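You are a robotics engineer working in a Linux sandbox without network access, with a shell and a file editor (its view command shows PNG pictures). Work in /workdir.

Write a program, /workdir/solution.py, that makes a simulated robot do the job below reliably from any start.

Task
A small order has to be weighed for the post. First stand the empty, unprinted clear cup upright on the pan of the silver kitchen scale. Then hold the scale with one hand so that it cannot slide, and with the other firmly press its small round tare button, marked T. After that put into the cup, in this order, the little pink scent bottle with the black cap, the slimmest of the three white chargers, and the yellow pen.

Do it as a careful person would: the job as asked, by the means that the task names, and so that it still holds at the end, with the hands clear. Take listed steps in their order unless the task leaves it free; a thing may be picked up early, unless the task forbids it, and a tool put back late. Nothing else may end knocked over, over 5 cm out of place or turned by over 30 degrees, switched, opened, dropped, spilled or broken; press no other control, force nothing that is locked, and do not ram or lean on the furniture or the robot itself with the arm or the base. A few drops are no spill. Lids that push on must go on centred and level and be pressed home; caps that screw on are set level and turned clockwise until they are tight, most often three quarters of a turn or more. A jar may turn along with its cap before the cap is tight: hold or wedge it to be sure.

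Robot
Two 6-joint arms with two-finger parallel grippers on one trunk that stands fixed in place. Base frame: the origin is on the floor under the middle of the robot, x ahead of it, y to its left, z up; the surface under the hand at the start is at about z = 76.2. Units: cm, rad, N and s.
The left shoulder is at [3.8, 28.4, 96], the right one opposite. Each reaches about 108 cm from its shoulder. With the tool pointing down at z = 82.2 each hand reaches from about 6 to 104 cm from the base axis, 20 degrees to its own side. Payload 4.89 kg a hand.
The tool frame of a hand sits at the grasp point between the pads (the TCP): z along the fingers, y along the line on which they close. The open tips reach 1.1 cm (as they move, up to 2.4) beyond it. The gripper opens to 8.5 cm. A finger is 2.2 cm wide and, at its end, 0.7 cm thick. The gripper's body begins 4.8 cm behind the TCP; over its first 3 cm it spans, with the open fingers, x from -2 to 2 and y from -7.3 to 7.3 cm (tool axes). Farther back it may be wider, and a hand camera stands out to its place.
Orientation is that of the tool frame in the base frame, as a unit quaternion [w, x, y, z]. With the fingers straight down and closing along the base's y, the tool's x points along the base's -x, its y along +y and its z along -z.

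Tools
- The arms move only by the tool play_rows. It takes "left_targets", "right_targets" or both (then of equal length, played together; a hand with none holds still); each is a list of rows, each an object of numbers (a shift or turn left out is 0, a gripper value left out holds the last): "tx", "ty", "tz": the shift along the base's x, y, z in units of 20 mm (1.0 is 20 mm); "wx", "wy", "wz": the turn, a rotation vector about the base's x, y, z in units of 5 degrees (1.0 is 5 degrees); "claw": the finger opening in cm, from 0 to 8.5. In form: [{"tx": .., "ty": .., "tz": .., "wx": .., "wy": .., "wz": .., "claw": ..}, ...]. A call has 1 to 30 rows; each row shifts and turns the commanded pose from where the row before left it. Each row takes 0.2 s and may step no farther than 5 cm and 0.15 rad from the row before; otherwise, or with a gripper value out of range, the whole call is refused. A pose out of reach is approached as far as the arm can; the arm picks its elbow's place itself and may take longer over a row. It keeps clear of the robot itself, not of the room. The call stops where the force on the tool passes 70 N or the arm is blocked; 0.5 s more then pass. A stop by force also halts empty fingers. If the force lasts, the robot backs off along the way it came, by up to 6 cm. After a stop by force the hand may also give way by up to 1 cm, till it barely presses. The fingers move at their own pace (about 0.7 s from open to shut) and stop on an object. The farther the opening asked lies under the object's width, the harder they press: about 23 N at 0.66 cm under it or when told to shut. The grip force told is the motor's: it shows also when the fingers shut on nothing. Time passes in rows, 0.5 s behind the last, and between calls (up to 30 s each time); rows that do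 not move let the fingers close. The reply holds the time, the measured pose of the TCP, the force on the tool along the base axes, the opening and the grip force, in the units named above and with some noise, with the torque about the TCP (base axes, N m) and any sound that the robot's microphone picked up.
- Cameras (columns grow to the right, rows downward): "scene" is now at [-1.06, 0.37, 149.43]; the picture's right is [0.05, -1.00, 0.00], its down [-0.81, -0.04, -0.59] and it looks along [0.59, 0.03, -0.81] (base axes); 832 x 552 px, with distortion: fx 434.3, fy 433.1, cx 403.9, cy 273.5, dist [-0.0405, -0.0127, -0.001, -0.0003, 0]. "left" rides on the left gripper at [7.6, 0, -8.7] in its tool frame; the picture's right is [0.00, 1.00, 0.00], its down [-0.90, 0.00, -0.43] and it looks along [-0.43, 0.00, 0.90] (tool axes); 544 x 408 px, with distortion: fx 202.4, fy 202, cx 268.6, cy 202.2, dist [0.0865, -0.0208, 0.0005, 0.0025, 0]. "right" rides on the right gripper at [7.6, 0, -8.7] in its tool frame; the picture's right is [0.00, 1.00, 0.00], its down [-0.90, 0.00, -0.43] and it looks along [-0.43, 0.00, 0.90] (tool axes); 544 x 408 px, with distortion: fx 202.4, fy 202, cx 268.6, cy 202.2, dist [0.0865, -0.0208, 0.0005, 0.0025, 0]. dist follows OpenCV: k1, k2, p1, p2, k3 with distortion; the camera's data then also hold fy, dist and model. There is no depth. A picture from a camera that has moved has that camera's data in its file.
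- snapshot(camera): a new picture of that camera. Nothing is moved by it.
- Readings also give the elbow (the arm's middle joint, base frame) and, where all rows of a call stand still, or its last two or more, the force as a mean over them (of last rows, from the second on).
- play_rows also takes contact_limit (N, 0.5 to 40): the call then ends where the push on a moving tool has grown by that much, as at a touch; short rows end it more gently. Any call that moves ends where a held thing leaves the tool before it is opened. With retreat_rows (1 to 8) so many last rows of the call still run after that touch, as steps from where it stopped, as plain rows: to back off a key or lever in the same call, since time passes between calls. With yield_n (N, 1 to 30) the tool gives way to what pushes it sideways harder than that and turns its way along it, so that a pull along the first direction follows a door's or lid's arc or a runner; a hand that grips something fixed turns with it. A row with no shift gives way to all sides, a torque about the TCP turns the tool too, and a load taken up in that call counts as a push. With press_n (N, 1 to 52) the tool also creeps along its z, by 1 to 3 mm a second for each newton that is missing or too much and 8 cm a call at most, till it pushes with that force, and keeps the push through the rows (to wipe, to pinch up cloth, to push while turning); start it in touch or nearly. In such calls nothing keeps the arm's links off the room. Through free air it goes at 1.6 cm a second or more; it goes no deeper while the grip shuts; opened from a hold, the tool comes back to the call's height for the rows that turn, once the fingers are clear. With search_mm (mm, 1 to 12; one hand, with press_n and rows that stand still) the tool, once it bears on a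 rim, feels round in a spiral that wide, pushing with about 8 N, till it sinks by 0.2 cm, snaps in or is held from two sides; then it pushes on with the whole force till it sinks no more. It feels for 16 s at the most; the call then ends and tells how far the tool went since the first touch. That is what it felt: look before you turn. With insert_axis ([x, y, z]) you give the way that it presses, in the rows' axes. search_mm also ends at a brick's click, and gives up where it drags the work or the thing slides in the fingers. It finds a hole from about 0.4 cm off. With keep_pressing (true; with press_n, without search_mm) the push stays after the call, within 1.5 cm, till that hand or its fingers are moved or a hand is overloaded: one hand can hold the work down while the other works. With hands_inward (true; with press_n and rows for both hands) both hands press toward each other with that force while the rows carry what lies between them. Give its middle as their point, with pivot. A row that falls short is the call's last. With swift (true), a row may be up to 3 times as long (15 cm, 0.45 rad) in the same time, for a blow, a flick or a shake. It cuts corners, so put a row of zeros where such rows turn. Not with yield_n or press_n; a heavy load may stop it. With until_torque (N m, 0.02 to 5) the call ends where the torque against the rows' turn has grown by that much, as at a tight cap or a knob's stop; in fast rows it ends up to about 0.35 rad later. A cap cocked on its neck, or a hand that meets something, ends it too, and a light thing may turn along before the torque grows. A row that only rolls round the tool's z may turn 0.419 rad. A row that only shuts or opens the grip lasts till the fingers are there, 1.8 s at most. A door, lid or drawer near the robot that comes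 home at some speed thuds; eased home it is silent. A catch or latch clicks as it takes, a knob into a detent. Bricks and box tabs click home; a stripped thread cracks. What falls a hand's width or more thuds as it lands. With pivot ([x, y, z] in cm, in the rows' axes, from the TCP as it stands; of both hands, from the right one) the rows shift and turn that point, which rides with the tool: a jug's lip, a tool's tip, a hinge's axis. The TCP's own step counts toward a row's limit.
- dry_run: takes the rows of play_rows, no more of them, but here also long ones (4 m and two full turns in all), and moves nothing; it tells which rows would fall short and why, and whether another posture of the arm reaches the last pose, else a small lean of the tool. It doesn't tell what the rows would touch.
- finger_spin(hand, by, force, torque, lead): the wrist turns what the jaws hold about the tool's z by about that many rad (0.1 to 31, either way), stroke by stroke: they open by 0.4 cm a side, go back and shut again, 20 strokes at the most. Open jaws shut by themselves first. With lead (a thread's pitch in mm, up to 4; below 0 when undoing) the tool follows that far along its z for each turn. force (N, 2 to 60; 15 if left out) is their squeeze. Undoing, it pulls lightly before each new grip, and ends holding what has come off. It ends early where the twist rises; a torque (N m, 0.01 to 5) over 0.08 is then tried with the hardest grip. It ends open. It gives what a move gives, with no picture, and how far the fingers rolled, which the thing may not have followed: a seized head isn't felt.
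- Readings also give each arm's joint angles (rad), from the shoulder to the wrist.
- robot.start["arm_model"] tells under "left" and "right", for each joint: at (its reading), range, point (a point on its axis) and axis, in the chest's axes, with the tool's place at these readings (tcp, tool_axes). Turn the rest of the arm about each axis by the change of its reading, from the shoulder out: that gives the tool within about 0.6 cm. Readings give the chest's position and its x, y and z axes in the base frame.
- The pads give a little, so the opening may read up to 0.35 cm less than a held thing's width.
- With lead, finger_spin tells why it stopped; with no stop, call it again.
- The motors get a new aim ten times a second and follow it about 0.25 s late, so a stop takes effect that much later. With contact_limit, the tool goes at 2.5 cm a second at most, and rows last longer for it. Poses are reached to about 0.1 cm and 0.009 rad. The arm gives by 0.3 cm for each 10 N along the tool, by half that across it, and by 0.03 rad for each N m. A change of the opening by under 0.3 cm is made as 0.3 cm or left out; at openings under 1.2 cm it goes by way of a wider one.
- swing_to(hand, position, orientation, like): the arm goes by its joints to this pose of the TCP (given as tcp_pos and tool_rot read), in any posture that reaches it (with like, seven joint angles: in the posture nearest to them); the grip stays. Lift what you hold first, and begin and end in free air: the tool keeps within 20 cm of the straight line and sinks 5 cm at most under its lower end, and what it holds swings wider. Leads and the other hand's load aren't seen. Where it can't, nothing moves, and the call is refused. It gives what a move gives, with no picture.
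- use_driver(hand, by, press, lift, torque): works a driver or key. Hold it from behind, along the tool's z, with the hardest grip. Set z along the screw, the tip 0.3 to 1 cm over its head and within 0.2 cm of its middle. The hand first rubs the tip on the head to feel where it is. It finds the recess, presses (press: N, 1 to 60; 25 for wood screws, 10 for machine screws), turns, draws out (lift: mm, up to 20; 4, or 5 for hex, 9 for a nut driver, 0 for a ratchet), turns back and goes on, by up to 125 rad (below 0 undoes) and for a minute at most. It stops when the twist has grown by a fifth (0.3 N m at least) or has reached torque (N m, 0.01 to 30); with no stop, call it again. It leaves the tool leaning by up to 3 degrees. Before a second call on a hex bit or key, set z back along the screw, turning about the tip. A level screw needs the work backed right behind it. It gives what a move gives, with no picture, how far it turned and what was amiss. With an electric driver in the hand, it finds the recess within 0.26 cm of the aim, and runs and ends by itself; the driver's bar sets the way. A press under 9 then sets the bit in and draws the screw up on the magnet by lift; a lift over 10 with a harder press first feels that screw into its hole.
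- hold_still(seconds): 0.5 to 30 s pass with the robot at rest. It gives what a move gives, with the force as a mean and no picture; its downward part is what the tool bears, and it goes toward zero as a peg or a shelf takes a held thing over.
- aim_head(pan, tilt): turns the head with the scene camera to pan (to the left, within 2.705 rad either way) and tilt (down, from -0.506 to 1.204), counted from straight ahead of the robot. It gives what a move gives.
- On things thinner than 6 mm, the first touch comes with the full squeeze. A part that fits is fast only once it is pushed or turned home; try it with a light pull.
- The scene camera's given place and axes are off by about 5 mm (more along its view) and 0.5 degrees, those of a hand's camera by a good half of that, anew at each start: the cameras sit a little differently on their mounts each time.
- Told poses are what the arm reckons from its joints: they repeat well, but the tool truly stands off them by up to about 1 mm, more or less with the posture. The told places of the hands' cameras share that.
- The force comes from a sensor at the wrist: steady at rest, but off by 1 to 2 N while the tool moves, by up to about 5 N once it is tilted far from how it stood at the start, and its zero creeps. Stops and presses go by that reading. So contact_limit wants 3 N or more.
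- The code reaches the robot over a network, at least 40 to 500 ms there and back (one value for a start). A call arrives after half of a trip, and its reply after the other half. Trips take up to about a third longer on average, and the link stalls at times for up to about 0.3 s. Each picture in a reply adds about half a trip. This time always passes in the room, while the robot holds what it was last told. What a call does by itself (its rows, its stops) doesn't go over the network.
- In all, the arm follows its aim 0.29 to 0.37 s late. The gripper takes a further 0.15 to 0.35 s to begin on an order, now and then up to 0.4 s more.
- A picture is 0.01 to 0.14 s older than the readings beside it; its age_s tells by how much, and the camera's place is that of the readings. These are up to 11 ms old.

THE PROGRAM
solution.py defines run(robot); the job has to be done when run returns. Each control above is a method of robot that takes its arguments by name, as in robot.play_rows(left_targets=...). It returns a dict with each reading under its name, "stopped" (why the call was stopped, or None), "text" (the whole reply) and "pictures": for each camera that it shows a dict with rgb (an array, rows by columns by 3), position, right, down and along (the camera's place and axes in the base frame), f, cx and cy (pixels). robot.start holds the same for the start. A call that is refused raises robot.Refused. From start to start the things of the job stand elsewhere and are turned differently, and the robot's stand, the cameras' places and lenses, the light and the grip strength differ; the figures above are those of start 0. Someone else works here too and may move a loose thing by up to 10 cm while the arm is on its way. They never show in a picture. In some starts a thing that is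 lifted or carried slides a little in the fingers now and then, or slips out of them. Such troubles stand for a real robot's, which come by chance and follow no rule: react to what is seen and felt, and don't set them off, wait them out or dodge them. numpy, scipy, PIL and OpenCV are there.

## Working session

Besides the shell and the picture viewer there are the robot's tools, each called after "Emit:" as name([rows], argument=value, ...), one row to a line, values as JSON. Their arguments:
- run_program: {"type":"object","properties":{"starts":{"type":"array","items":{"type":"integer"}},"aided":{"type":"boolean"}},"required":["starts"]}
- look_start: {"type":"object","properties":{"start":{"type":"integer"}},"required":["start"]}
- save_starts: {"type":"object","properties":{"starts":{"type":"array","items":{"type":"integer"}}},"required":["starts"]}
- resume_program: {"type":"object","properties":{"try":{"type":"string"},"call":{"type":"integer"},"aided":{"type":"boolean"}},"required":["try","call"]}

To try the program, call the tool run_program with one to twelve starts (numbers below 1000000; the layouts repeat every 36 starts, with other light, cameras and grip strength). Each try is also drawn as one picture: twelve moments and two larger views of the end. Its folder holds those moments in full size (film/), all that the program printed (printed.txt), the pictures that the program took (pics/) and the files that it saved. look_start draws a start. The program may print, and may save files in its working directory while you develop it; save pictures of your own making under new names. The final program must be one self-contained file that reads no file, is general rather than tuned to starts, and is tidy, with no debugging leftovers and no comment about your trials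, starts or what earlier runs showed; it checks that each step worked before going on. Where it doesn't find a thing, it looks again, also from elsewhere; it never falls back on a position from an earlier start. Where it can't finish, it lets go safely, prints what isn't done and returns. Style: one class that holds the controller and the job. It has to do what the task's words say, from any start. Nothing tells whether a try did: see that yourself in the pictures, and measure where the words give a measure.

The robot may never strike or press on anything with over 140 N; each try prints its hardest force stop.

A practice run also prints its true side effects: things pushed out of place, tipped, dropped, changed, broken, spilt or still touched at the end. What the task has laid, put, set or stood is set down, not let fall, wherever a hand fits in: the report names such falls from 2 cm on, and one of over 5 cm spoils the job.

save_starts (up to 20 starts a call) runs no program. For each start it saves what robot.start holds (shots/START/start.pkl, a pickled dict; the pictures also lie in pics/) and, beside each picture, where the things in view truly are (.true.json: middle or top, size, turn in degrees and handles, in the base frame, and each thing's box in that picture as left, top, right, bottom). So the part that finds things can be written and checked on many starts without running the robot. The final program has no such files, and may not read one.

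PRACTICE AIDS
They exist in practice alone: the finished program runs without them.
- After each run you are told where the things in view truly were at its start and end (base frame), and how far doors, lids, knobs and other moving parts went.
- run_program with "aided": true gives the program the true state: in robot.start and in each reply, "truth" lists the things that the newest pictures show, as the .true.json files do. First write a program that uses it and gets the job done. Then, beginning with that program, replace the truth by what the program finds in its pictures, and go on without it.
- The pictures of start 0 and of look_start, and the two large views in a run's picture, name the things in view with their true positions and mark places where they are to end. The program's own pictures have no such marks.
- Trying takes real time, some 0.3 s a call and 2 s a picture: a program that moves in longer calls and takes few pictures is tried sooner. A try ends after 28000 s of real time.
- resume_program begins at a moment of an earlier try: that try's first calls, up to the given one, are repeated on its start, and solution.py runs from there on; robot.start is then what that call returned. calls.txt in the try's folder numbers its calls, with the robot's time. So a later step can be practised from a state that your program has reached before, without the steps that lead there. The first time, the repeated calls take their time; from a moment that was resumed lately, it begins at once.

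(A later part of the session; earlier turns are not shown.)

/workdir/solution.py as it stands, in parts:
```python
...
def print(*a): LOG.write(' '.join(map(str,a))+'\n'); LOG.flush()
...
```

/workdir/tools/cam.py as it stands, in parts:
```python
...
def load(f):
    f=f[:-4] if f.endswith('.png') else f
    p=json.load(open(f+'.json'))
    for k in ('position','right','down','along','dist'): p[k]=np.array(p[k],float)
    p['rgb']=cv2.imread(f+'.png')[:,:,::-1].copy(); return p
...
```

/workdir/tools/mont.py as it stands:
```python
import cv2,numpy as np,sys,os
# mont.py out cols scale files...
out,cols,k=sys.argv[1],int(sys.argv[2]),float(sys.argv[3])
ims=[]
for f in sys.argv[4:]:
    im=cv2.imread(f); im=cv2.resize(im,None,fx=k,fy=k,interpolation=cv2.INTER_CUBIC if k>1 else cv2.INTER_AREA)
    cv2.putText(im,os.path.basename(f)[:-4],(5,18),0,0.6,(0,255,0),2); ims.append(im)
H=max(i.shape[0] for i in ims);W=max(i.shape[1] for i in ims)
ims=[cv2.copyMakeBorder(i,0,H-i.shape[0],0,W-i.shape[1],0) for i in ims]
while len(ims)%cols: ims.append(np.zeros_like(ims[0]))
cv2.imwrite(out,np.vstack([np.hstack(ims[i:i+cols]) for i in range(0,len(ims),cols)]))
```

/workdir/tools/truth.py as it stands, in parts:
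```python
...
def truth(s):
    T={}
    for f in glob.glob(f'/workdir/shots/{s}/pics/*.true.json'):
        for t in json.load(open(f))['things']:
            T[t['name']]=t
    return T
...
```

```bash
cd /workdir; R=runs/009_start0; cut -c1-220 $R/log.txt | sed -n '5,70p';  python3 tools/mont.py view/a.png 4 0.6 $(ls $R/pics/*right.png | tail -8) $(ls $R/pics/*left.png | tail -3)
```

```text
grip left 0 6.01 22.9 [-1.0, -0.1, 0.2] None
move left [59.7 29.1 91.1] -> [59.73, 29.13, 91.06] [-1.1, 0.0, -0.6] 6.01 None t 100.4
   T slim white charger [59.7, 29.1, 89.6] 180.0 1 [88.5, 90.6] None
[[-1.    0.    0.  ]
 [ 0.    0.71 -0.71]
 [ 0.   -0.71 -0.71]]
move left [50.    4.06 93.06] -> [50.07, 4.09, 93.0] [-2.5, 1.1, -0.2] 6.01 None t 104.3
[[-0.   -1.    0.  ]
 [-0.71  0.    0.71]
 [-0.71  0.   -0.71]]
move right [ 50.    -9.45 104.45] -> [50.07, -9.35, 104.46] [1.8, -2.2, -0.2] 4.0 None t 108.2
move right [50.   -3.08 98.08] -> [49.97, -3.11, 98.11] [1.3, -1.5, 0.4] 4.0 None t 110.3
every row is in reach
move right [50.    0.45 94.55] -> [50.0, 0.49, 94.5] [1.4, -1.6, 0.4] 4.0 None t 113.6
grip right 0 2.6 22.3 [3.9, -1.2, 0.3] None
[-4.5, 0.7, -0.7]
grip left 6.8 6.79 0.1 [-2.9, 0.8, -0.3] None
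move left [ 50.   12.9 101.9] -> [49.97, 12.88, 101.9] [-2.7, 0.7, -0.6] 6.85 None t 119.7
move right [ 45  -5 102] -> [45.02, -5.03, 102.03] [0.2, -0.7, -0.9] 2.6 None t 122.5
move right [ 29.2 -13.7 102. ] -> [29.28, -13.7, 101.85] [0.6, -0.4, -0.2] 2.6 None t 124.4
   T slim white charger [29.2, -13.8, 98.0] -88.0 93 [95.0, 101.1] None
move right [ 29.2 -13.7  89.7] -> [29.09, -13.72, 89.8] [-0.3, -0.6, -0.6] 2.6 None t 130.3
   T plain clear cup [29.2, -13.7, 84.7] 120.0 0 [78.0, 91.4] None
   T slim white charger [29.0, -13.8, 86.0] -89.0 93 [82.9, 89.0] None
grip right 3.1 3.07 0.1 [-0.5, -0.9, 0.0] None
move right [ 29.2 -13.7 106. ] -> [29.21, -13.71, 106.01] [-0.8, -0.5, 0.5] 3.13 None t 134.7
   T plain clear cup [29.2, -13.7, 84.7] 120.0 0 [78.0, 91.4] None
   T slim white charger [29.0, -13.9, 81.4] -41.0 90 [78.4, 84.4] None
```

View /workdir/view/a.png

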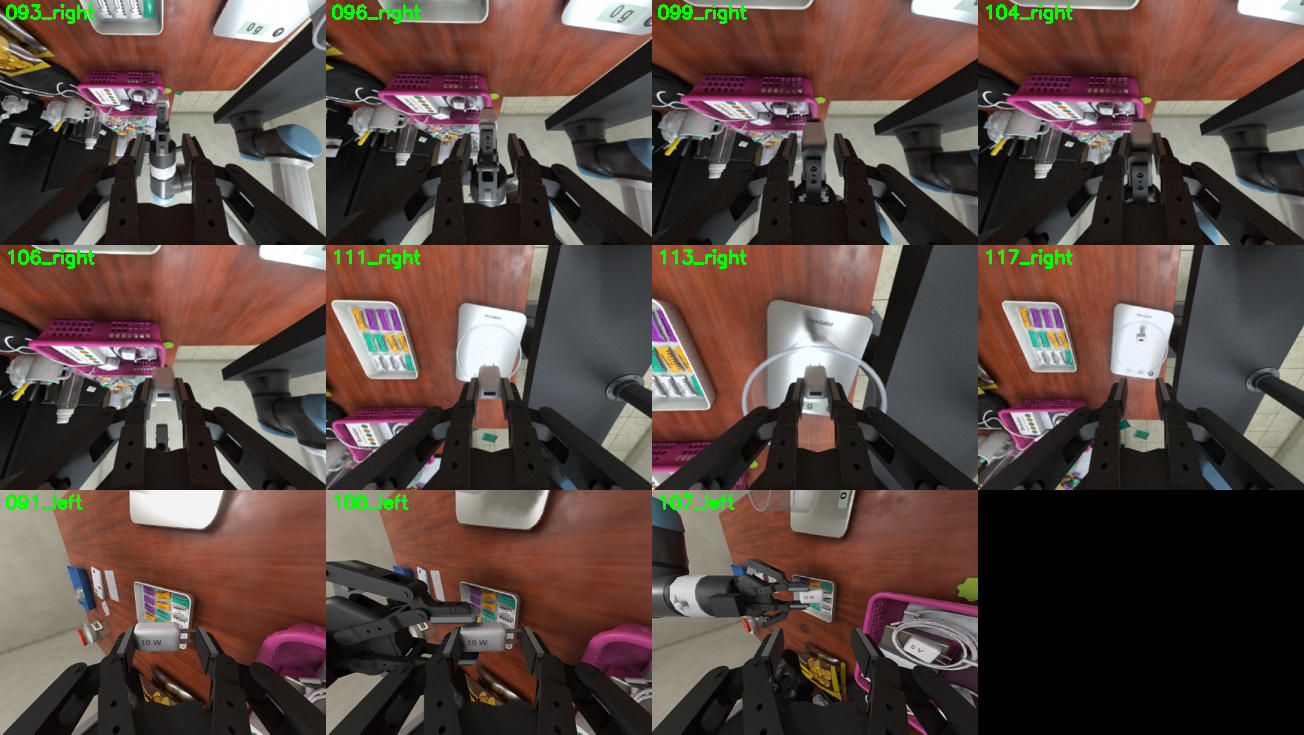

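```bash
cd /workdir && ls -la && ls tools runs && cat tools/cam.py tools/base.py tools/truth.py
```

```text
total 40
drwxr-xr-x  8 agent agent 4096 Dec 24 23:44 .
drwxr-xr-x 22 root  root  4096 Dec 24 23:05 ..
drwxr-xr-x  2 agent agent 4096 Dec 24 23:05 pics
drwxr-xr-x  9 agent agent 4096 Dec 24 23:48 runs
drwxr-xr-x 38 agent agent 4096 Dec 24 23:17 shots
-rw-r--r--  1 agent agent 3320 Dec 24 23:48 solution.py
drwxr-xr-x  3 agent agent 4096 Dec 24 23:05 start0
drwxr-xr-x  2 agent agent 4096 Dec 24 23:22 tools
drwxr-xr-x  2 agent agent 4096 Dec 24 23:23 view
runs:
003_start0
004_start0
005_start0
006_start0
007_start0
008_start0
009_start0

tools:
base.py
cam.py
mont.py
truth.py
import numpy as np,cv2,json
def load(f):
    f=f[:-4] if f.endswith('.png') else f
    p=json.load(open(f+'.json'))
    for k in ('position','right','down','along','dist'): p[k]=np.array(p[k],float)
    p['rgb']=cv2.imread(f+'.png')[:,:,::-1].copy(); return p
def proj(p,X):
    X=np.asarray(X,float); d=X-p['position']; z=d@p['along']; x=d@p['right']/z; y=d@p['down']/z
    k1,k2,p1,p2,k3=p['dist']; r=x*x+y*y; g=1+k1*r+k2*r*r+k3*r**3
    return np.stack([p['f']*(x*g+2*p1*x*y+p2*(r+2*x*x))+p['cx'],p['fy']*(y*g+p1*(r+2*y*y)+2*p2*x*y)+p['cy']],-1)
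def ray(p,uv):
    K=np.array([[p['f'],0,p['cx']],[0,p['fy'],p['cy']],[0,0,1]])
    n=cv2.undistortPointsIter(np.array(uv,float).reshape(-1,1,2),K,p['dist'],None,None,(3,30,1e-9)).reshape(-1,2)
    d=n[:,:1]*p['right']+n[:,1:]*p['down']+p['along']; d/=np.linalg.norm(d,axis=1)[:,None]
    return d.reshape(np.shape(uv)[:-1]+(3,))
def onz(p,uv,z):
    d=ray(p,uv); return p['position']+d*((z-p['position'][2])/d[...,2:3])
def tri(*obs):
    A=np.zeros((3,3));b=np.zeros(3)
    for p,uv in obs:
        d=ray(p,uv);M=np.eye(3)-np.outer(d,d);A+=M;b+=M@p['position']
    X=np.linalg.solve(A,b); return X.round(2),[round(float(np.linalg.norm(proj(p,X)-uv)),1) for p,uv in obs]
def zoom(p,cx,cy,h,k,gamma=0.7,marks=()):
    x0,y0=int(cx-h),int(cy-h)
    im=cv2.copyMakeBorder(p['rgb'][:,:,::-1],300,300,300,300,0)[y0+300:y0+300+2*h,x0+300:x0+300+2*h]
    im=(255*(im/255.)**gamma).astype(np.uint8); im=cv2.resize(im,None,fx=k,fy=k,interpolation=cv2.INTER_CUBIC)
    st=10 if h<60 else 20
    for x in range((x0//st+1)*st,x0+2*h,st):
        u=int((x-x0+.5)*k); cv2.line(im,(u,0),(u,8),(0,255,0)); cv2.putText(im,str(x),(u-12,20),0,.38,(0,255,0))
    for y in range((y0//st+1)*st,y0+2*h,st):
        u=int((y-y0+.5)*k); cv2.line(im,(0,u),(8,u),(0,255,0)); cv2.putText(im,str(y),(10,u+4),0,.38,(0,255,0))
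    for X in marks:
        u,v=proj(p,X); cv2.circle(im,(int((u-x0+.5)*k),int((v-y0+.5)*k)),2,(0,0,255),-1)
    return im
def rect(p,x0,x1,y0,y1,z,k,gamma=1,grid=0):
    xs=np.arange(x1,x0,-1/k); ys=np.arange(y1,y0,-1/k)
    Y,X=np.meshgrid(ys,xs); uv=proj(p,np.stack([X,Y,z+0*X],-1)).astype(np.float32)
    im=cv2.remap(p['rgb'][:,:,::-1],uv[...,0],uv[...,1],cv2.INTER_CUBIC); im=(255*(im/255.)**gamma).astype(np.uint8)
    if grid:
        for x in np.arange(np.ceil(x0),x1,grid): v=int((x1-x)*k); cv2.line(im,(0,v),(12,v),(0,255,0)); cv2.putText(im,'%g'%x,(14,v+4),0,.4,(0,255,0))
        for y in np.arange(np.ceil(y0),y1,grid): u=int((y1-y)*k); cv2.line(im,(u,0),(u,12),(0,255,0)); cv2.putText(im,'%g'%y,(u-8,24),0,.4,(0,255,0))
    return im
import numpy as np, cv2, pickle
from scipy.spatial.transform import Rotation as Rot
def qR(q): return Rot.from_quat([q[1],q[2],q[3],q[0]]).as_matrix()
def rv(v): return Rot.from_rotvec(v).as_matrix()
def down(yaw=0,tilt=0,roll=0):
    "yaw about z (deg); tilt>0: fingers point toward the side opposite the camera"
    return rv([0,0,np.radians(yaw)])@rv([0,-np.radians(tilt),0])@rv([np.radians(roll),0,0])@np.diag([-1.,1,-1])
class B:
    def __init__(s,robot):
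        s.r=robot; s.st=robot.start; s.n=0
    def pose(s,h): return np.array(s.st[h+'_tcp_pos']),qR(s.st[h+'_tool_rot'])
    def rows(s,h,p,R=None,claw=None,step=4.0,turn=0.13):
        p0,R0=s.pose(h)
        d=np.array(p,float)-p0; w=np.zeros(3) if R is None else Rot.from_matrix(R@R0.T).as_rotvec()
        n=int(max(1,np.ceil(np.linalg.norm(d)/step),np.ceil(np.linalg.norm(w)/turn)))
        r=dict(zip(['tx','ty','tz','wx','wy','wz'],map(float,np.r_[d/2/n,w/np.radians(5)/n])))
        if claw is not None: r['claw']=claw
        return [dict(r) for _ in range(n)]
    def move(s,h,p,R=None,claw=None,step=4.0,turn=0.13,**k):
        rows=s.rows(h,p,R,claw,step,turn)
        for i in range(0,len(rows),30):
            s.st=s.r.play_rows(**{h+'_targets':rows[i:i+30]},**k)
            if s.st['stopped']: break
        print('move',h,np.round(p,2),'->',s.st[h+'_tcp_pos'],s.st[h+'_wrist_force'],s.st[h+'_opening'],s.st['stopped'],'t',s.st['time_s'])
    def grip(s,h,c):
        s.st=s.r.play_rows(**{h+'_targets':[{'claw':c}]}); print('grip',h,c,s.st[h+'_opening'],s.st[h+'_grip_force'],s.st[h+'_wrist_force'],s.st['stopped'])
    def snap(s,c):
        o=s.r.snapshot(camera=c); return o['pictures'][c]
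LOG=open('log.txt','w')
def print(*a): LOG.write(' '.join(map(str,a))+'\n'); LOG.flush()
def tr(o,*names):
    for t in o.get('truth',[]):
        if any(n in t['name'] for n in names): print('   T',t['name'],t.get('centre'),t.get('yaw'),t.get('tilt'),t.get('foot_top_z'),t.get('now'))
import json,glob,os
names=['plain clear cup','kitchen scale','kitchen scale pan','kitchen scale tare button','pink scent bottle','slim white charger','small white charger','big white charger','yellow pen','spray button']
def truth(s):
    T={}
    for f in glob.glob(f'/workdir/shots/{s}/pics/*.true.json'):
        for t in json.load(open(f))['things']:
            T[t['name']]=t
    return T
if __name__=='__main__':
    alln=set()
    for n in names:
        print('==',n)
        for s in range(36):
            T=truth(s); alln|=set(T)
            if n in T:
                t=T[n]; print(s,t.get('centre',t.get('top')),t.get('size'),t.get('yaw'),t.get('tilt'),t.get('foot_top_z'))
    print(alln)
```

View /workdir/start0/pics/000_scene.png

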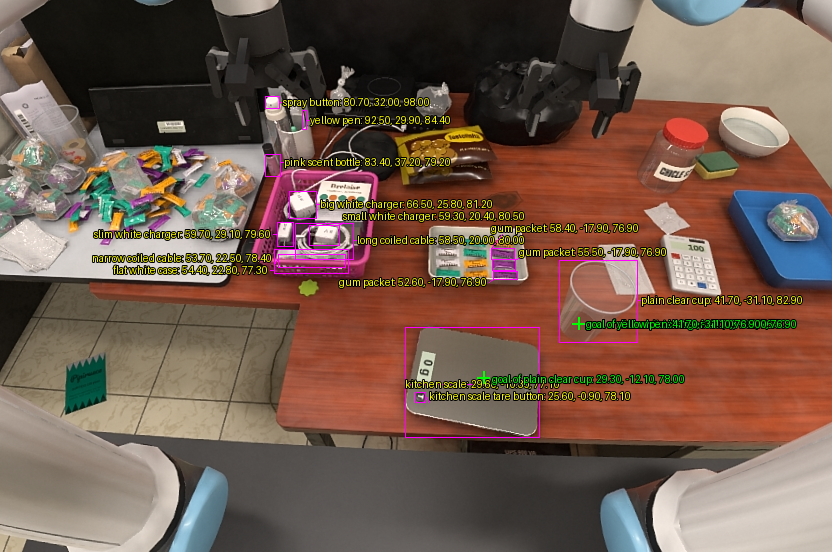

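```bash
cd /workdir && python3 - <<'E'
import sys; sys.path.insert(0,'tools')
from truth import *
for s in range(36):
    T=truth(s)
    if not T: print(s,'-'); continue
    def g(n):
        t=T.get(n); 
        return '-' if t is None else '%s y%s'%(t.get('centre',t.get('top')),t.get('yaw'))
    print(s,'cup',g('plain clear cup'),'| sc',g('kitchen scale'),'| b',g('pink scent bottle'),'| ch',g('slim white charger'),'| p',g('yellow pen'))
T=truth(0)
print(list(T))
E
cat solution.py; ls runs/*/pics | head -150 | tr '\n' ' '
```

```text
0 cup [41.7, -31.1, 82.9] y120.0 | sc [29.6, -10.3, 77.1] y171.0 | b [83.4, 37.2, 79.2] y-90.0 | ch [59.7, 29.1, 79.6] y180.0 | p [92.5, 29.9, 84.4] y-91.0
1 cup [35.1, -34.1, 82.9] y21.0 | sc [32.7, 4.1, 77.1] y152.0 | b [83.4, 37.2, 79.2] y-90.0 | ch [59.7, 29.1, 79.6] y180.0 | p [92.5, 29.9, 84.4] y-91.0
2 cup [34.2, -28.5, 82.9] y-136.0 | sc [30.7, -7.3, 77.1] y81.0 | b [83.4, 32.2, 79.2] y-90.0 | ch [59.7, 24.1, 79.6] y180.0 | p [92.5, 24.9, 84.4] y-91.0
3 -
4 cup [47.0, -48.5, 82.9] y-3.0 | sc [41.4, -20.9, 77.1] y-164.0 | b [88.4, 32.2, 79.2] y-90.0 | ch [64.7, 24.1, 79.6] y180.0 | p [97.5, 24.9, 84.4] y-91.0
5 -
6 cup [38.4, -42.5, 82.9] y84.0 | sc [33.5, -2.7, 77.1] y174.0 | b [83.4, 37.2, 79.2] y-90.0 | ch [59.7, 29.1, 79.6] y180.0 | p [92.5, 29.9, 84.4] y-91.0
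7 -
8 cup [34.9, -28.2, 82.9] y98.0 | sc [32.1, 6.6, 77.1] y57.0 | b [83.4, 37.2, 79.2] y-90.0 | ch [59.7, 29.1, 79.6] y180.0 | p [92.5, 29.9, 84.4] y-91.0
9 cup [38.7, -35.1, 82.9] y-32.0 | sc [38.4, -10.3, 77.1] y10.0 | b [83.4, 37.2, 79.2] y-90.0 | ch [59.7, 29.1, 79.6] y180.0 | p [92.5, 29.9, 84.4] y-91.0
10 cup [27.4, -22.3, 82.9] y-106.0 | sc [31.8, 6.6, 77.1] y80.0 | b [83.4, 32.2, 79.2] y-90.0 | ch [59.7, 24.1, 79.6] y180.0 | p [92.5, 24.9, 84.4] y-91.0
11 -
12 cup [38.3, -45.3, 82.9] y-174.0 | sc [30.5, -4.6, 77.1] y-104.0 | b [83.4, 37.2, 79.2] y-90.0 | ch [59.7, 29.1, 79.6] y180.0 | p [92.5, 29.9, 84.4] y-91.0
13 cup [30.6, -32.8, 82.9] y-104.0 | sc [30.6, -7.3, 77.1] y147.0 | b [83.4, 32.2, 79.2] y-90.0 | ch [59.7, 24.1, 79.6] y180.0 | p [92.5, 24.9, 84.4] y-91.0
14 cup [42.9, -37.0, 82.9] y-59.0 | sc [38.3, 5.6, 77.1] y26.0 | b [88.4, 37.2, 79.2] y-90.0 | ch [64.7, 29.1, 79.6] y180.0 | p [97.5, 29.9, 84.4] y-91.0
15 cup [32.0, -30.9, 82.9] y93.0 | sc [38.3, -0.1, 77.1] y172.0 | b [83.4, 32.2, 79.2] y-90.0 | ch [59.7, 24.1, 79.6] y180.0 | p [92.5, 24.9, 84.4] y-91.0
16 -
17 cup [96.5, -48.7, 82.9] y147.0 | sc [73.3, -18.0, 77.1] y141.0 | b [82.2, 42.9, 79.2] y-45.0 | ch [71.1, 20.4, 79.6] y-135.0 | p [93.8, 44.1, 84.4] y-46.0
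18 cup [47.6, -30.5, 82.9] y170.0 | sc [37.2, 8.0, 77.1] y-19.0 | b [88.4, 37.2, 79.2] y-90.0 | ch [64.7, 29.1, 79.6] y180.0 | p [97.5, 29.9, 84.4] y-91.0
19 -
20 cup [42.3, -30.4, 82.9] y27.0 | sc [29.8, -3.9, 77.1] y-4.0 | b [83.4, 37.2, 79.2] y-90.0 | ch [59.7, 29.1, 79.6] y180.0 | p [92.5, 29.9, 84.4] y-91.0
21 -
22 cup [30.8, -34.9, 82.9] y-125.0 | sc [31.6, -3.8, 77.1] y23.0 | b [83.4, 32.2, 79.2] y-90.0 | ch [59.7, 24.1, 79.6] y180.0 | p [92.5, 24.9, 84.4] y-91.0
23 cup [31.2, -42.9, 82.9] y178.0 | sc [31.2, 8.6, 77.1] y-33.0 | b [83.4, 32.2, 79.2] y-90.0 | ch [59.7, 24.1, 79.6] y180.0 | p [92.5, 24.9, 84.4] y-91.0
24 -
25 cup [41.1, -32.6, 82.9] y-36.0 | sc [31.1, 5.9, 77.1] y-77.0 | b [83.4, 37.2, 79.2] y-90.0 | ch [59.7, 29.1, 79.6] y180.0 | p [92.5, 29.9, 84.4] y-91.0
26 cup [37.1, -42.8, 82.9] y-30.0 | sc [39.2, 9.8, 77.1] y-162.0 | b [88.4, 37.2, 79.2] y-90.0 | ch [64.7, 29.1, 79.6] y180.0 | p [97.5, 29.9, 84.4] y-91.0
27 cup [25.6, -28.2, 82.9] y-164.0 | sc [29.2, 9.8, 77.1] y-21.0 | b [83.4, 37.2, 79.2] y-90.0 | ch [59.7, 29.1, 79.6] y180.0 | p [92.5, 29.9, 84.4] y-91.0
28 cup [28.8, -36.0, 82.9] y125.0 | sc [30.2, 2.0, 77.1] y-155.0 | b [83.4, 37.2, 79.2] y-90.0 | ch [59.7, 29.1, 79.6] y180.0 | p [92.5, 29.9, 84.4] y-91.0
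29 cup [42.0, -23.2, 82.9] y-109.0 | sc [36.8, 11.6, 77.1] y-136.0 | b [88.4, 42.2, 79.2] y-90.0 | ch [64.7, 34.1, 79.6] y180.0 | p [97.5, 34.9, 84.4] y-91.0
30 cup [26.8, -24.2, 82.9] y-35.0 | sc [34.6, 7.2, 77.1] y73.0 | b [83.4, 37.2, 79.2] y-90.0 | ch [59.7, 29.1, 79.6] y180.0 | p [92.5, 29.9, 84.4] y-91.0
31 cup [31.0, -36.4, 82.9] y58.0 | sc [37.3, 7.0, 77.1] y178.0 | b [83.4, 37.2, 79.2] y-90.0 | ch [59.7, 29.1, 79.6] y180.0 | p [92.5, 29.9, 84.4] y-91.0
32 -
33 cup [34.6, -37.2, 82.9] y-91.0 | sc [33.5, 1.1, 77.1] y-86.0 | b [88.4, 42.2, 79.2] y-90.0 | ch [64.7, 34.1, 79.6] y180.0 | p [97.5, 34.9, 84.4] y-91.0
34 cup [35.4, -41.4, 82.9] y140.0 | sc [32.8, 1.0, 77.1] y-1.0 | b [83.4, 37.2, 79.2] y-90.0 | ch [59.7, 29.1, 79.6] y180.0 | p [92.5, 29.9, 84.4] y-91.0
35 cup [43.6, -30.2, 82.9] y-71.0 | sc [39.0, 5.0, 77.1] y-28.0 | b [88.4, 42.2, 79.2] y-90.0 | ch [64.7, 34.1, 79.6] y180.0 | p [97.5, 34.9, 84.4] y-91.0
['plain clear cup', 'kitchen scale pan', 'kitchen scale', 'kitchen scale tare button', 'pink scent bottle', 'slim white charger', 'yellow pen', 'small white charger', 'long coiled cable', 'spray button', 'narrow coiled cable', 'gum packet', 'big white charger', 'flat white case']
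import numpy as np, cv2, pickle
from scipy.spatial.transform import Rotation as Rot
def qR(q): return Rot.from_quat([q[1],q[2],q[3],q[0]]).as_matrix()
def rv(v): return Rot.from_rotvec(v).as_matrix()
def down(yaw=0,tilt=0,roll=0):
    "yaw about z (deg); tilt>0: fingers point toward the side opposite the camera"
    return rv([0,0,np.radians(yaw)])@rv([0,-np.radians(tilt),0])@rv([np.radians(roll),0,0])@np.diag([-1.,1,-1])
class B:
    def __init__(s,robot):
        s.r=robot; s.st=robot.start; s.n=0
    def pose(s,h): return np.array(s.st[h+'_tcp_pos']),qR(s.st[h+'_tool_rot'])
    def rows(s,h,p,R=None,claw=None,step=4.0,turn=0.13):
        p0,R0=s.pose(h)
        d=np.array(p,float)-p0; w=np.zeros(3) if R is None else Rot.from_matrix(R@R0.T).as_rotvec()
        n=int(max(1,np.ceil(np.linalg.norm(d)/step),np.ceil(np.linalg.norm(w)/turn)))
        r=dict(zip(['tx','ty','tz','wx','wy','wz'],map(float,np.r_[d/2/n,w/np.radians(5)/n])))
        if claw is not None: r['claw']=claw
        return [dict(r) for _ in range(n)]
    def move(s,h,p,R=None,claw=None,step=4.0,turn=0.13,**k):
        rows=s.rows(h,p,R,claw,step,turn)
        for i in range(0,len(rows),30):
            s.st=s.r.play_rows(**{h+'_targets':rows[i:i+30]},**k)
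            if s.st['stopped']: break
        print('move',h,np.round(p,2),'->',s.st[h+'_tcp_pos'],s.st[h+'_wrist_force'],s.st[h+'_opening'],s.st['stopped'],'t',s.st['time_s'])
    def grip(s,h,c):
        s.st=s.r.play_rows(**{h+'_targets':[{'claw':c}]}); print('grip',h,c,s.st[h+'_opening'],s.st[h+'_grip_force'],s.st[h+'_wrist_force'],s.st['stopped'])
    def snap(s,c):
        o=s.r.snapshot(camera=c); return o['pictures'][c]
LOG=open('log.txt','w')
def print(*a): LOG.write(' '.join(map(str,a))+'\n'); LOG.flush()
def tr(o,*names):
    for t in o.get('truth',[]):
        if any(n in t['name'] for n in names): print('   T',t['name'],t.get('centre'),t.get('yaw'),t.get('tilt'),t.get('foot_top_z'),t.get('now'))
def run(robot):
    b=B(robot); A=np.array
    C=A([29.2,-13.7,0])
    b.move('left',[50,20,103],down(0,0))
    R=down(90,0); P=A([59.7,29.1,79.1+2.0])
    b.move('left',P+[0,0,20],R,claw=6.7); b.move('left',P+[0,0,6])
    b.move('left',P,step=.7,contact_limit=4); b.grip('left',0)
    b.move('left',P+[0,0,10],step=1.5); tr(robot.snapshot(camera='left'),'slim')
    RL=down(0,0,-45); print(RL.round(2)); M=A([50,3,92.])
    b.move('left',M-RL[:,2]*1.5,RL,step=3); tr(robot.snapshot(camera='left'),'slim')
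    RR=down(90,45); print(RR.round(2)); G=M-RR[:,2]*(1.3+2.3)
    b.move('right',G-RR[:,2]*14,RR,claw=4.0); b.snap('right')
    b.move('right',G-RR[:,2]*5,step=2); b.snap('right')
    o=robot.dry_run(right_targets=b.rows('right',G,step=.7)); print(o['text'])
    b.move('right',G,step=.7,contact_limit=4); b.snap('right'); b.snap('left')
    b.grip('right',0); print(b.st['left_wrist_force']); b.grip('left',6.8); b.snap('right')
    b.move('left',M-RL[:,2]*14,step=2); tr(robot.snapshot(camera='right'),'slim'); b.snap('left')
    b.move('right',[45,-5,102],down(90,0)); b.move('right',C+[0,0,102]);tr(robot.snapshot(camera='right'),'slim')
    b.move('right',C+[0,0,89.7],step=1,contact_limit=3);tr(robot.snapshot(camera='right'),'slim','cup')
    b.grip('right',3.1); b.move('right',C+[0,0,106],step=2);tr(robot.snapshot(camera='right'),'slim','cup')
runs/003_start0/pics: 000_left.json 000_left.png 000_right.json 000_right.png 000_scene.json 000_scene.png 002_left.json 002_left.png 004_left.json 004_left.png 008_left.json 008_left.png 010_left.json 010_left.png 013_left.json 013_left.png 015_left.json 015_left.png 018_left.json 018_left.png 020_left.json 020_left.png 024_right.json 024_right.png 026_right.json 026_right.png 032_scene.json 032_scene.png  runs/004_start0/pics: 000_left.json 000_left.png 000_right.json 000_right.png 000_scene.json 000_scene.png 005_right.json 005_right.png 008_right.json 008_right.png 011_right.json 011_right.png 013_right.json 013_right.png 017_right.json 017_right.png 020_right.json 020_right.png 022_right.json 022_right.png 023_scene.json 023_scene.png 025_right.json 025_right.png 026_scene.json 026_scene.png 028_right.json 028_right.png 031_right.json 031_right.png 034_right.json 034_right.png 035_scene.json 035_scene.png  runs/005_start0/pics: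 037_scene.json 037_scene.png 044_left.json 044_left.png 047_left.json 047_left.png 048_scene.json 048_scene.png 051_left.json 051_left.png 054_left.json 054_left.png 056_left.json 056_left.png 061_scene.json 061_scene.png 065_left.json 065_left.png 067_left.json 067_left.png 070_left.json 070_left.png 072_left.json 072_left.png 076_left.json 076_left.png 080_left.json 080_left.png 083_left.json 083_left.png 084_scene.json 084_scene.png 087_left.json 087_left.png 091_left.json 091_left.png 093_left.json 093_left.png 096_left.json 096_left.png 098_left.json 098_left.png 101_left.json 101_left.png 103_left.json 103_left.png 107_left.json 107_left.png 110_left.json 110_left.png 113_left.json 113_left.png 115_left.json 115_left.png 117_left.json 117_left.png 119_left.json 119_left.png 120_scene.json 120_scene.png  runs/006_start0/pics: 038_scene.json 038_scene.png 046_right.json 046_right.png 049_right.json 049_right.png 050_scene.json 050_scene.png 052_right.json 052_right.png 054_right.json 054_right.png 055_left.json 055_left.png 058_right.json 058_right.png 059_left.json 059_left.png 061_right.json 061_right.png 062_left.json 
```

```bash
cd /workdir && python3 - <<'E'
import pickle,pprint
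s=pickle.load(open('shots/0/start.pkl','rb'))
for k,v in s.items():
    if k=='pictures':
        for c,p in v.items(): print(c,{a:(b if a!='rgb' else b.shape) for a,b in p.items()})
    elif k=='text': print('text',len(v))
    else: print(k,v)
E
cat runs/009_start0/calls.txt | head -30; ls runs/009_start0
```

```text
stopped None
text 712
time_s 0.0
left_tcp_pos [52.05, 20.89, 113.75]
left_tool_rot [0.0, 0.0, 1.0, 0.0]
left_wrist_force [0.0, 0.0, 0.0]
left_torque [0.0, 0.0, 0.0]
left_opening 8.53
left_grip_force 0.0
left_joint angles [0.162, -0.009, 0.0, 1.593, 1.585, 1.571, 0.162]
left_elbow [5.5, 41.42, 138.5]
right_tcp_pos [52.45, -19.95, 112.8]
right_tool_rot [0.001, 0.001, 1.0, 0.0]
right_wrist_force [0.0, 0.0, 0.0]
right_torque [0.0, 0.0, 0.0]
right_opening 8.53
right_grip_force 0.0
right_joint angles [0.18, 0.01, 0.0, 1.599, 1.611, 1.571, 0.182]
right_elbow [6.32, -41.19, 138.5]
chest position [-0.0, 0.01, 95.99]
chest axes [[1.0, -0.0002, 0.0], [0.0002, 1.0, 0.0], [0.0, 0.0, 1.0]]
head pan, tilt [0.049, 0.939]
scene {'position': array([ -1.06,   0.37, 149.43]), 'right': array([ 0.0489, -0.9988,  0.    ]), 'down': array([-0.8057, -0.0395, -0.591 ]), 'along': array([ 0.5903,  0.0289, -0.8066]), 'f': 434.3, 'cx': 403.9, 'cy': 273.5, 'fy': 433.1, 'dist': array([-0.0405, -0.0127, -0.001 , -0.0003,  0.    ]), 'model': 'radial', 'age_s': 0.018, 'rgb': (552, 832, 3)}
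right {'position': array([ 44.78, -19.91, 121.48]), 'right': array([1.8e-03, 1.0e+00, 6.0e-04]), 'down': array([ 0.9022, -0.0019,  0.4312]), 'along': array([ 4.312e-01, -3.000e-04, -9.023e-01]), 'f': 202.4, 'cx': 268.6, 'cy': 202.2, 'fy': 202.0, 'dist': array([ 0.0865, -0.0208,  0.0005,  0.0025,  0.    ]), 'model': 'radial', 'age_s': 0.04, 'rgb': (408, 544, 3)}
left {'position': array([ 44.4 ,  20.9 , 122.38]), 'right': array([6.e-04, 1.e+00, 3.e-04]), 'down': array([ 9.029e-01, -6.000e-04,  4.299e-01]), 'along': array([ 4.299e-01, -1.000e-04, -9.029e-01]), 'f': 202.4, 'cx': 268.6, 'cy': 202.2, 'fy': 202.0, 'dist': array([ 0.0865, -0.0208,  0.0005,  0.0025,  0.    ]), 'model': 'radial', 'age_s': 0.049, 'rgb': (408, 544, 3)}
arm_model {'left': {'at': [0.16232, -0.00873, 0.0, 1.59349, 1.58493, 1.5708, 0.16214], 'range': [[-2.96706, 2.96706], [-1.65806, 1.95477], [0.0, 0.0], [0.03491, 2.86234], [-1.15192, 4.76475], [-2.96706, 2.96706], [-3.05433, 3.05433]], 'point': [[6.0, 42.0, 0.0], [3.77, 28.38, 0.0], [3.77, 28.38, 0.0], [5.52, 41.37, 42.5], [44.2, 35.04, 41.95], [42.15, 22.5, 41.95], [52.02, 20.89, 31.96]], 'axis': [[0.0, 0.0, -1.0], [0.1615, 0.9869, 0.0], [0.0, 0.0, 0.0], [0.1615, 0.9869, 0.0], [-0.1615, -0.9869, 0.0], [0.9869, -0.1615, 0.0003], [-0.0003, 0.0, 1.0]], 'slides': [False, False, False, False, False, False, False], 'tcp': [52.03, 20.89, 17.75], 'tool_axes': [[-1.0, 0.0001, -0.0003], [0.0001, 1.0, 0.0], [0.0003, 0.0, -1.0]]}, 'right': {'at': [0.18012, 0.01065, 0.0, 1.59907, 1.61181, 1.57097, 0.18117], 'range': [[-2.96706, 2.96706], [-1.65806, 1.95477], [0.0, 0.0], [0.03491, 2.86234], [-1.15192, 4.76475], [-2.96706, 2.96706], [-3.05433, 3.05433]], 'point': [[6.0, -42.0, 0.0], [3.53, -28.42, 0.0], [3.53, -28.42, 0.0], [6.32, -41.23, 42.5], [44.86, -34.22, 40.97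], [42.58, -21.72, 40.97], [52.44, -19.93, 30.99]], 'axis': [[0.0, 0.0, 1.0], [-0.1791, 0.9838, 0.0], [0.0, 0.0, 0.0], [-0.1791, 0.9838, 0.0], [0.1791, -0.9838, 0.0], [-0.9838, -0.1791, -0.0019], [0.0019, 0.0002, -1.0]], 'slides': [False, False, False, False, False, False, False], 'tcp': [52.47, -19.93, 16.78], 'tool_axes': [[-1.0, 0.0011, -0.0019], [0.0011, 1.0, 0.0002], [0.0019, 0.0002, -1.0]]}}
1 3.4 s play_rows
2 7.3 s play_rows
3 10.7 s play_rows
4 10.9 s snapshot
5 14.4 s play_rows
6 14.6 s snapshot
7 20.5 s play_rows
8 20.7 s snapshot
9 22.5 s play_rows
10 22.7 s snapshot
11 26.2 s play_rows
12 29.9 s play_rows
13 30.0 s snapshot
14 32.4 s play_rows
15 32.5 s snapshot
16 34.3 s play_rows
17 34.4 s snapshot
18 34.7 s snapshot
19 36.2 s play_rows
20 36.4 s snapshot
21 36.6 s snapshot
22 40.0 s play_rows
23 40.1 s snapshot
24 41.7 s play_rows
25 41.9 s snapshot
26 43.6 s play_rows
27 45.7 s play_rows
28 45.8 s snapshot
29 46.1 s snapshot
30 47.6 s play_rows
calls.txt
film
film.png
log.txt
pics
printed.txt
solution.py
```

```bash
cd /workdir && cat tools/mont.py; python3 tools/mont.py view/a.png 3 1 runs/003_start0/pics/{002,004,008,010,013,015,018,020}_left.png runs/003_start0/pics/024_right.png
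```

```text
import cv2,numpy as np,sys,os
# mont.py out cols scale files...
out,cols,k=sys.argv[1],int(sys.argv[2]),float(sys.argv[3])
ims=[]
for f in sys.argv[4:]:
    im=cv2.imread(f); im=cv2.resize(im,None,fx=k,fy=k,interpolation=cv2.INTER_CUBIC if k>1 else cv2.INTER_AREA)
    cv2.putText(im,os.path.basename(f)[:-4],(5,18),0,0.6,(0,255,0),2); ims.append(im)
H=max(i.shape[0] for i in ims);W=max(i.shape[1] for i in ims)
ims=[cv2.copyMakeBorder(i,0,H-i.shape[0],0,W-i.shape[1],0) for i in ims]
while len(ims)%cols: ims.append(np.zeros_like(ims[0]))
cv2.imwrite(out,np.vstack([np.hstack(ims[i:i+cols]) for i in range(0,len(ims),cols)]))
```

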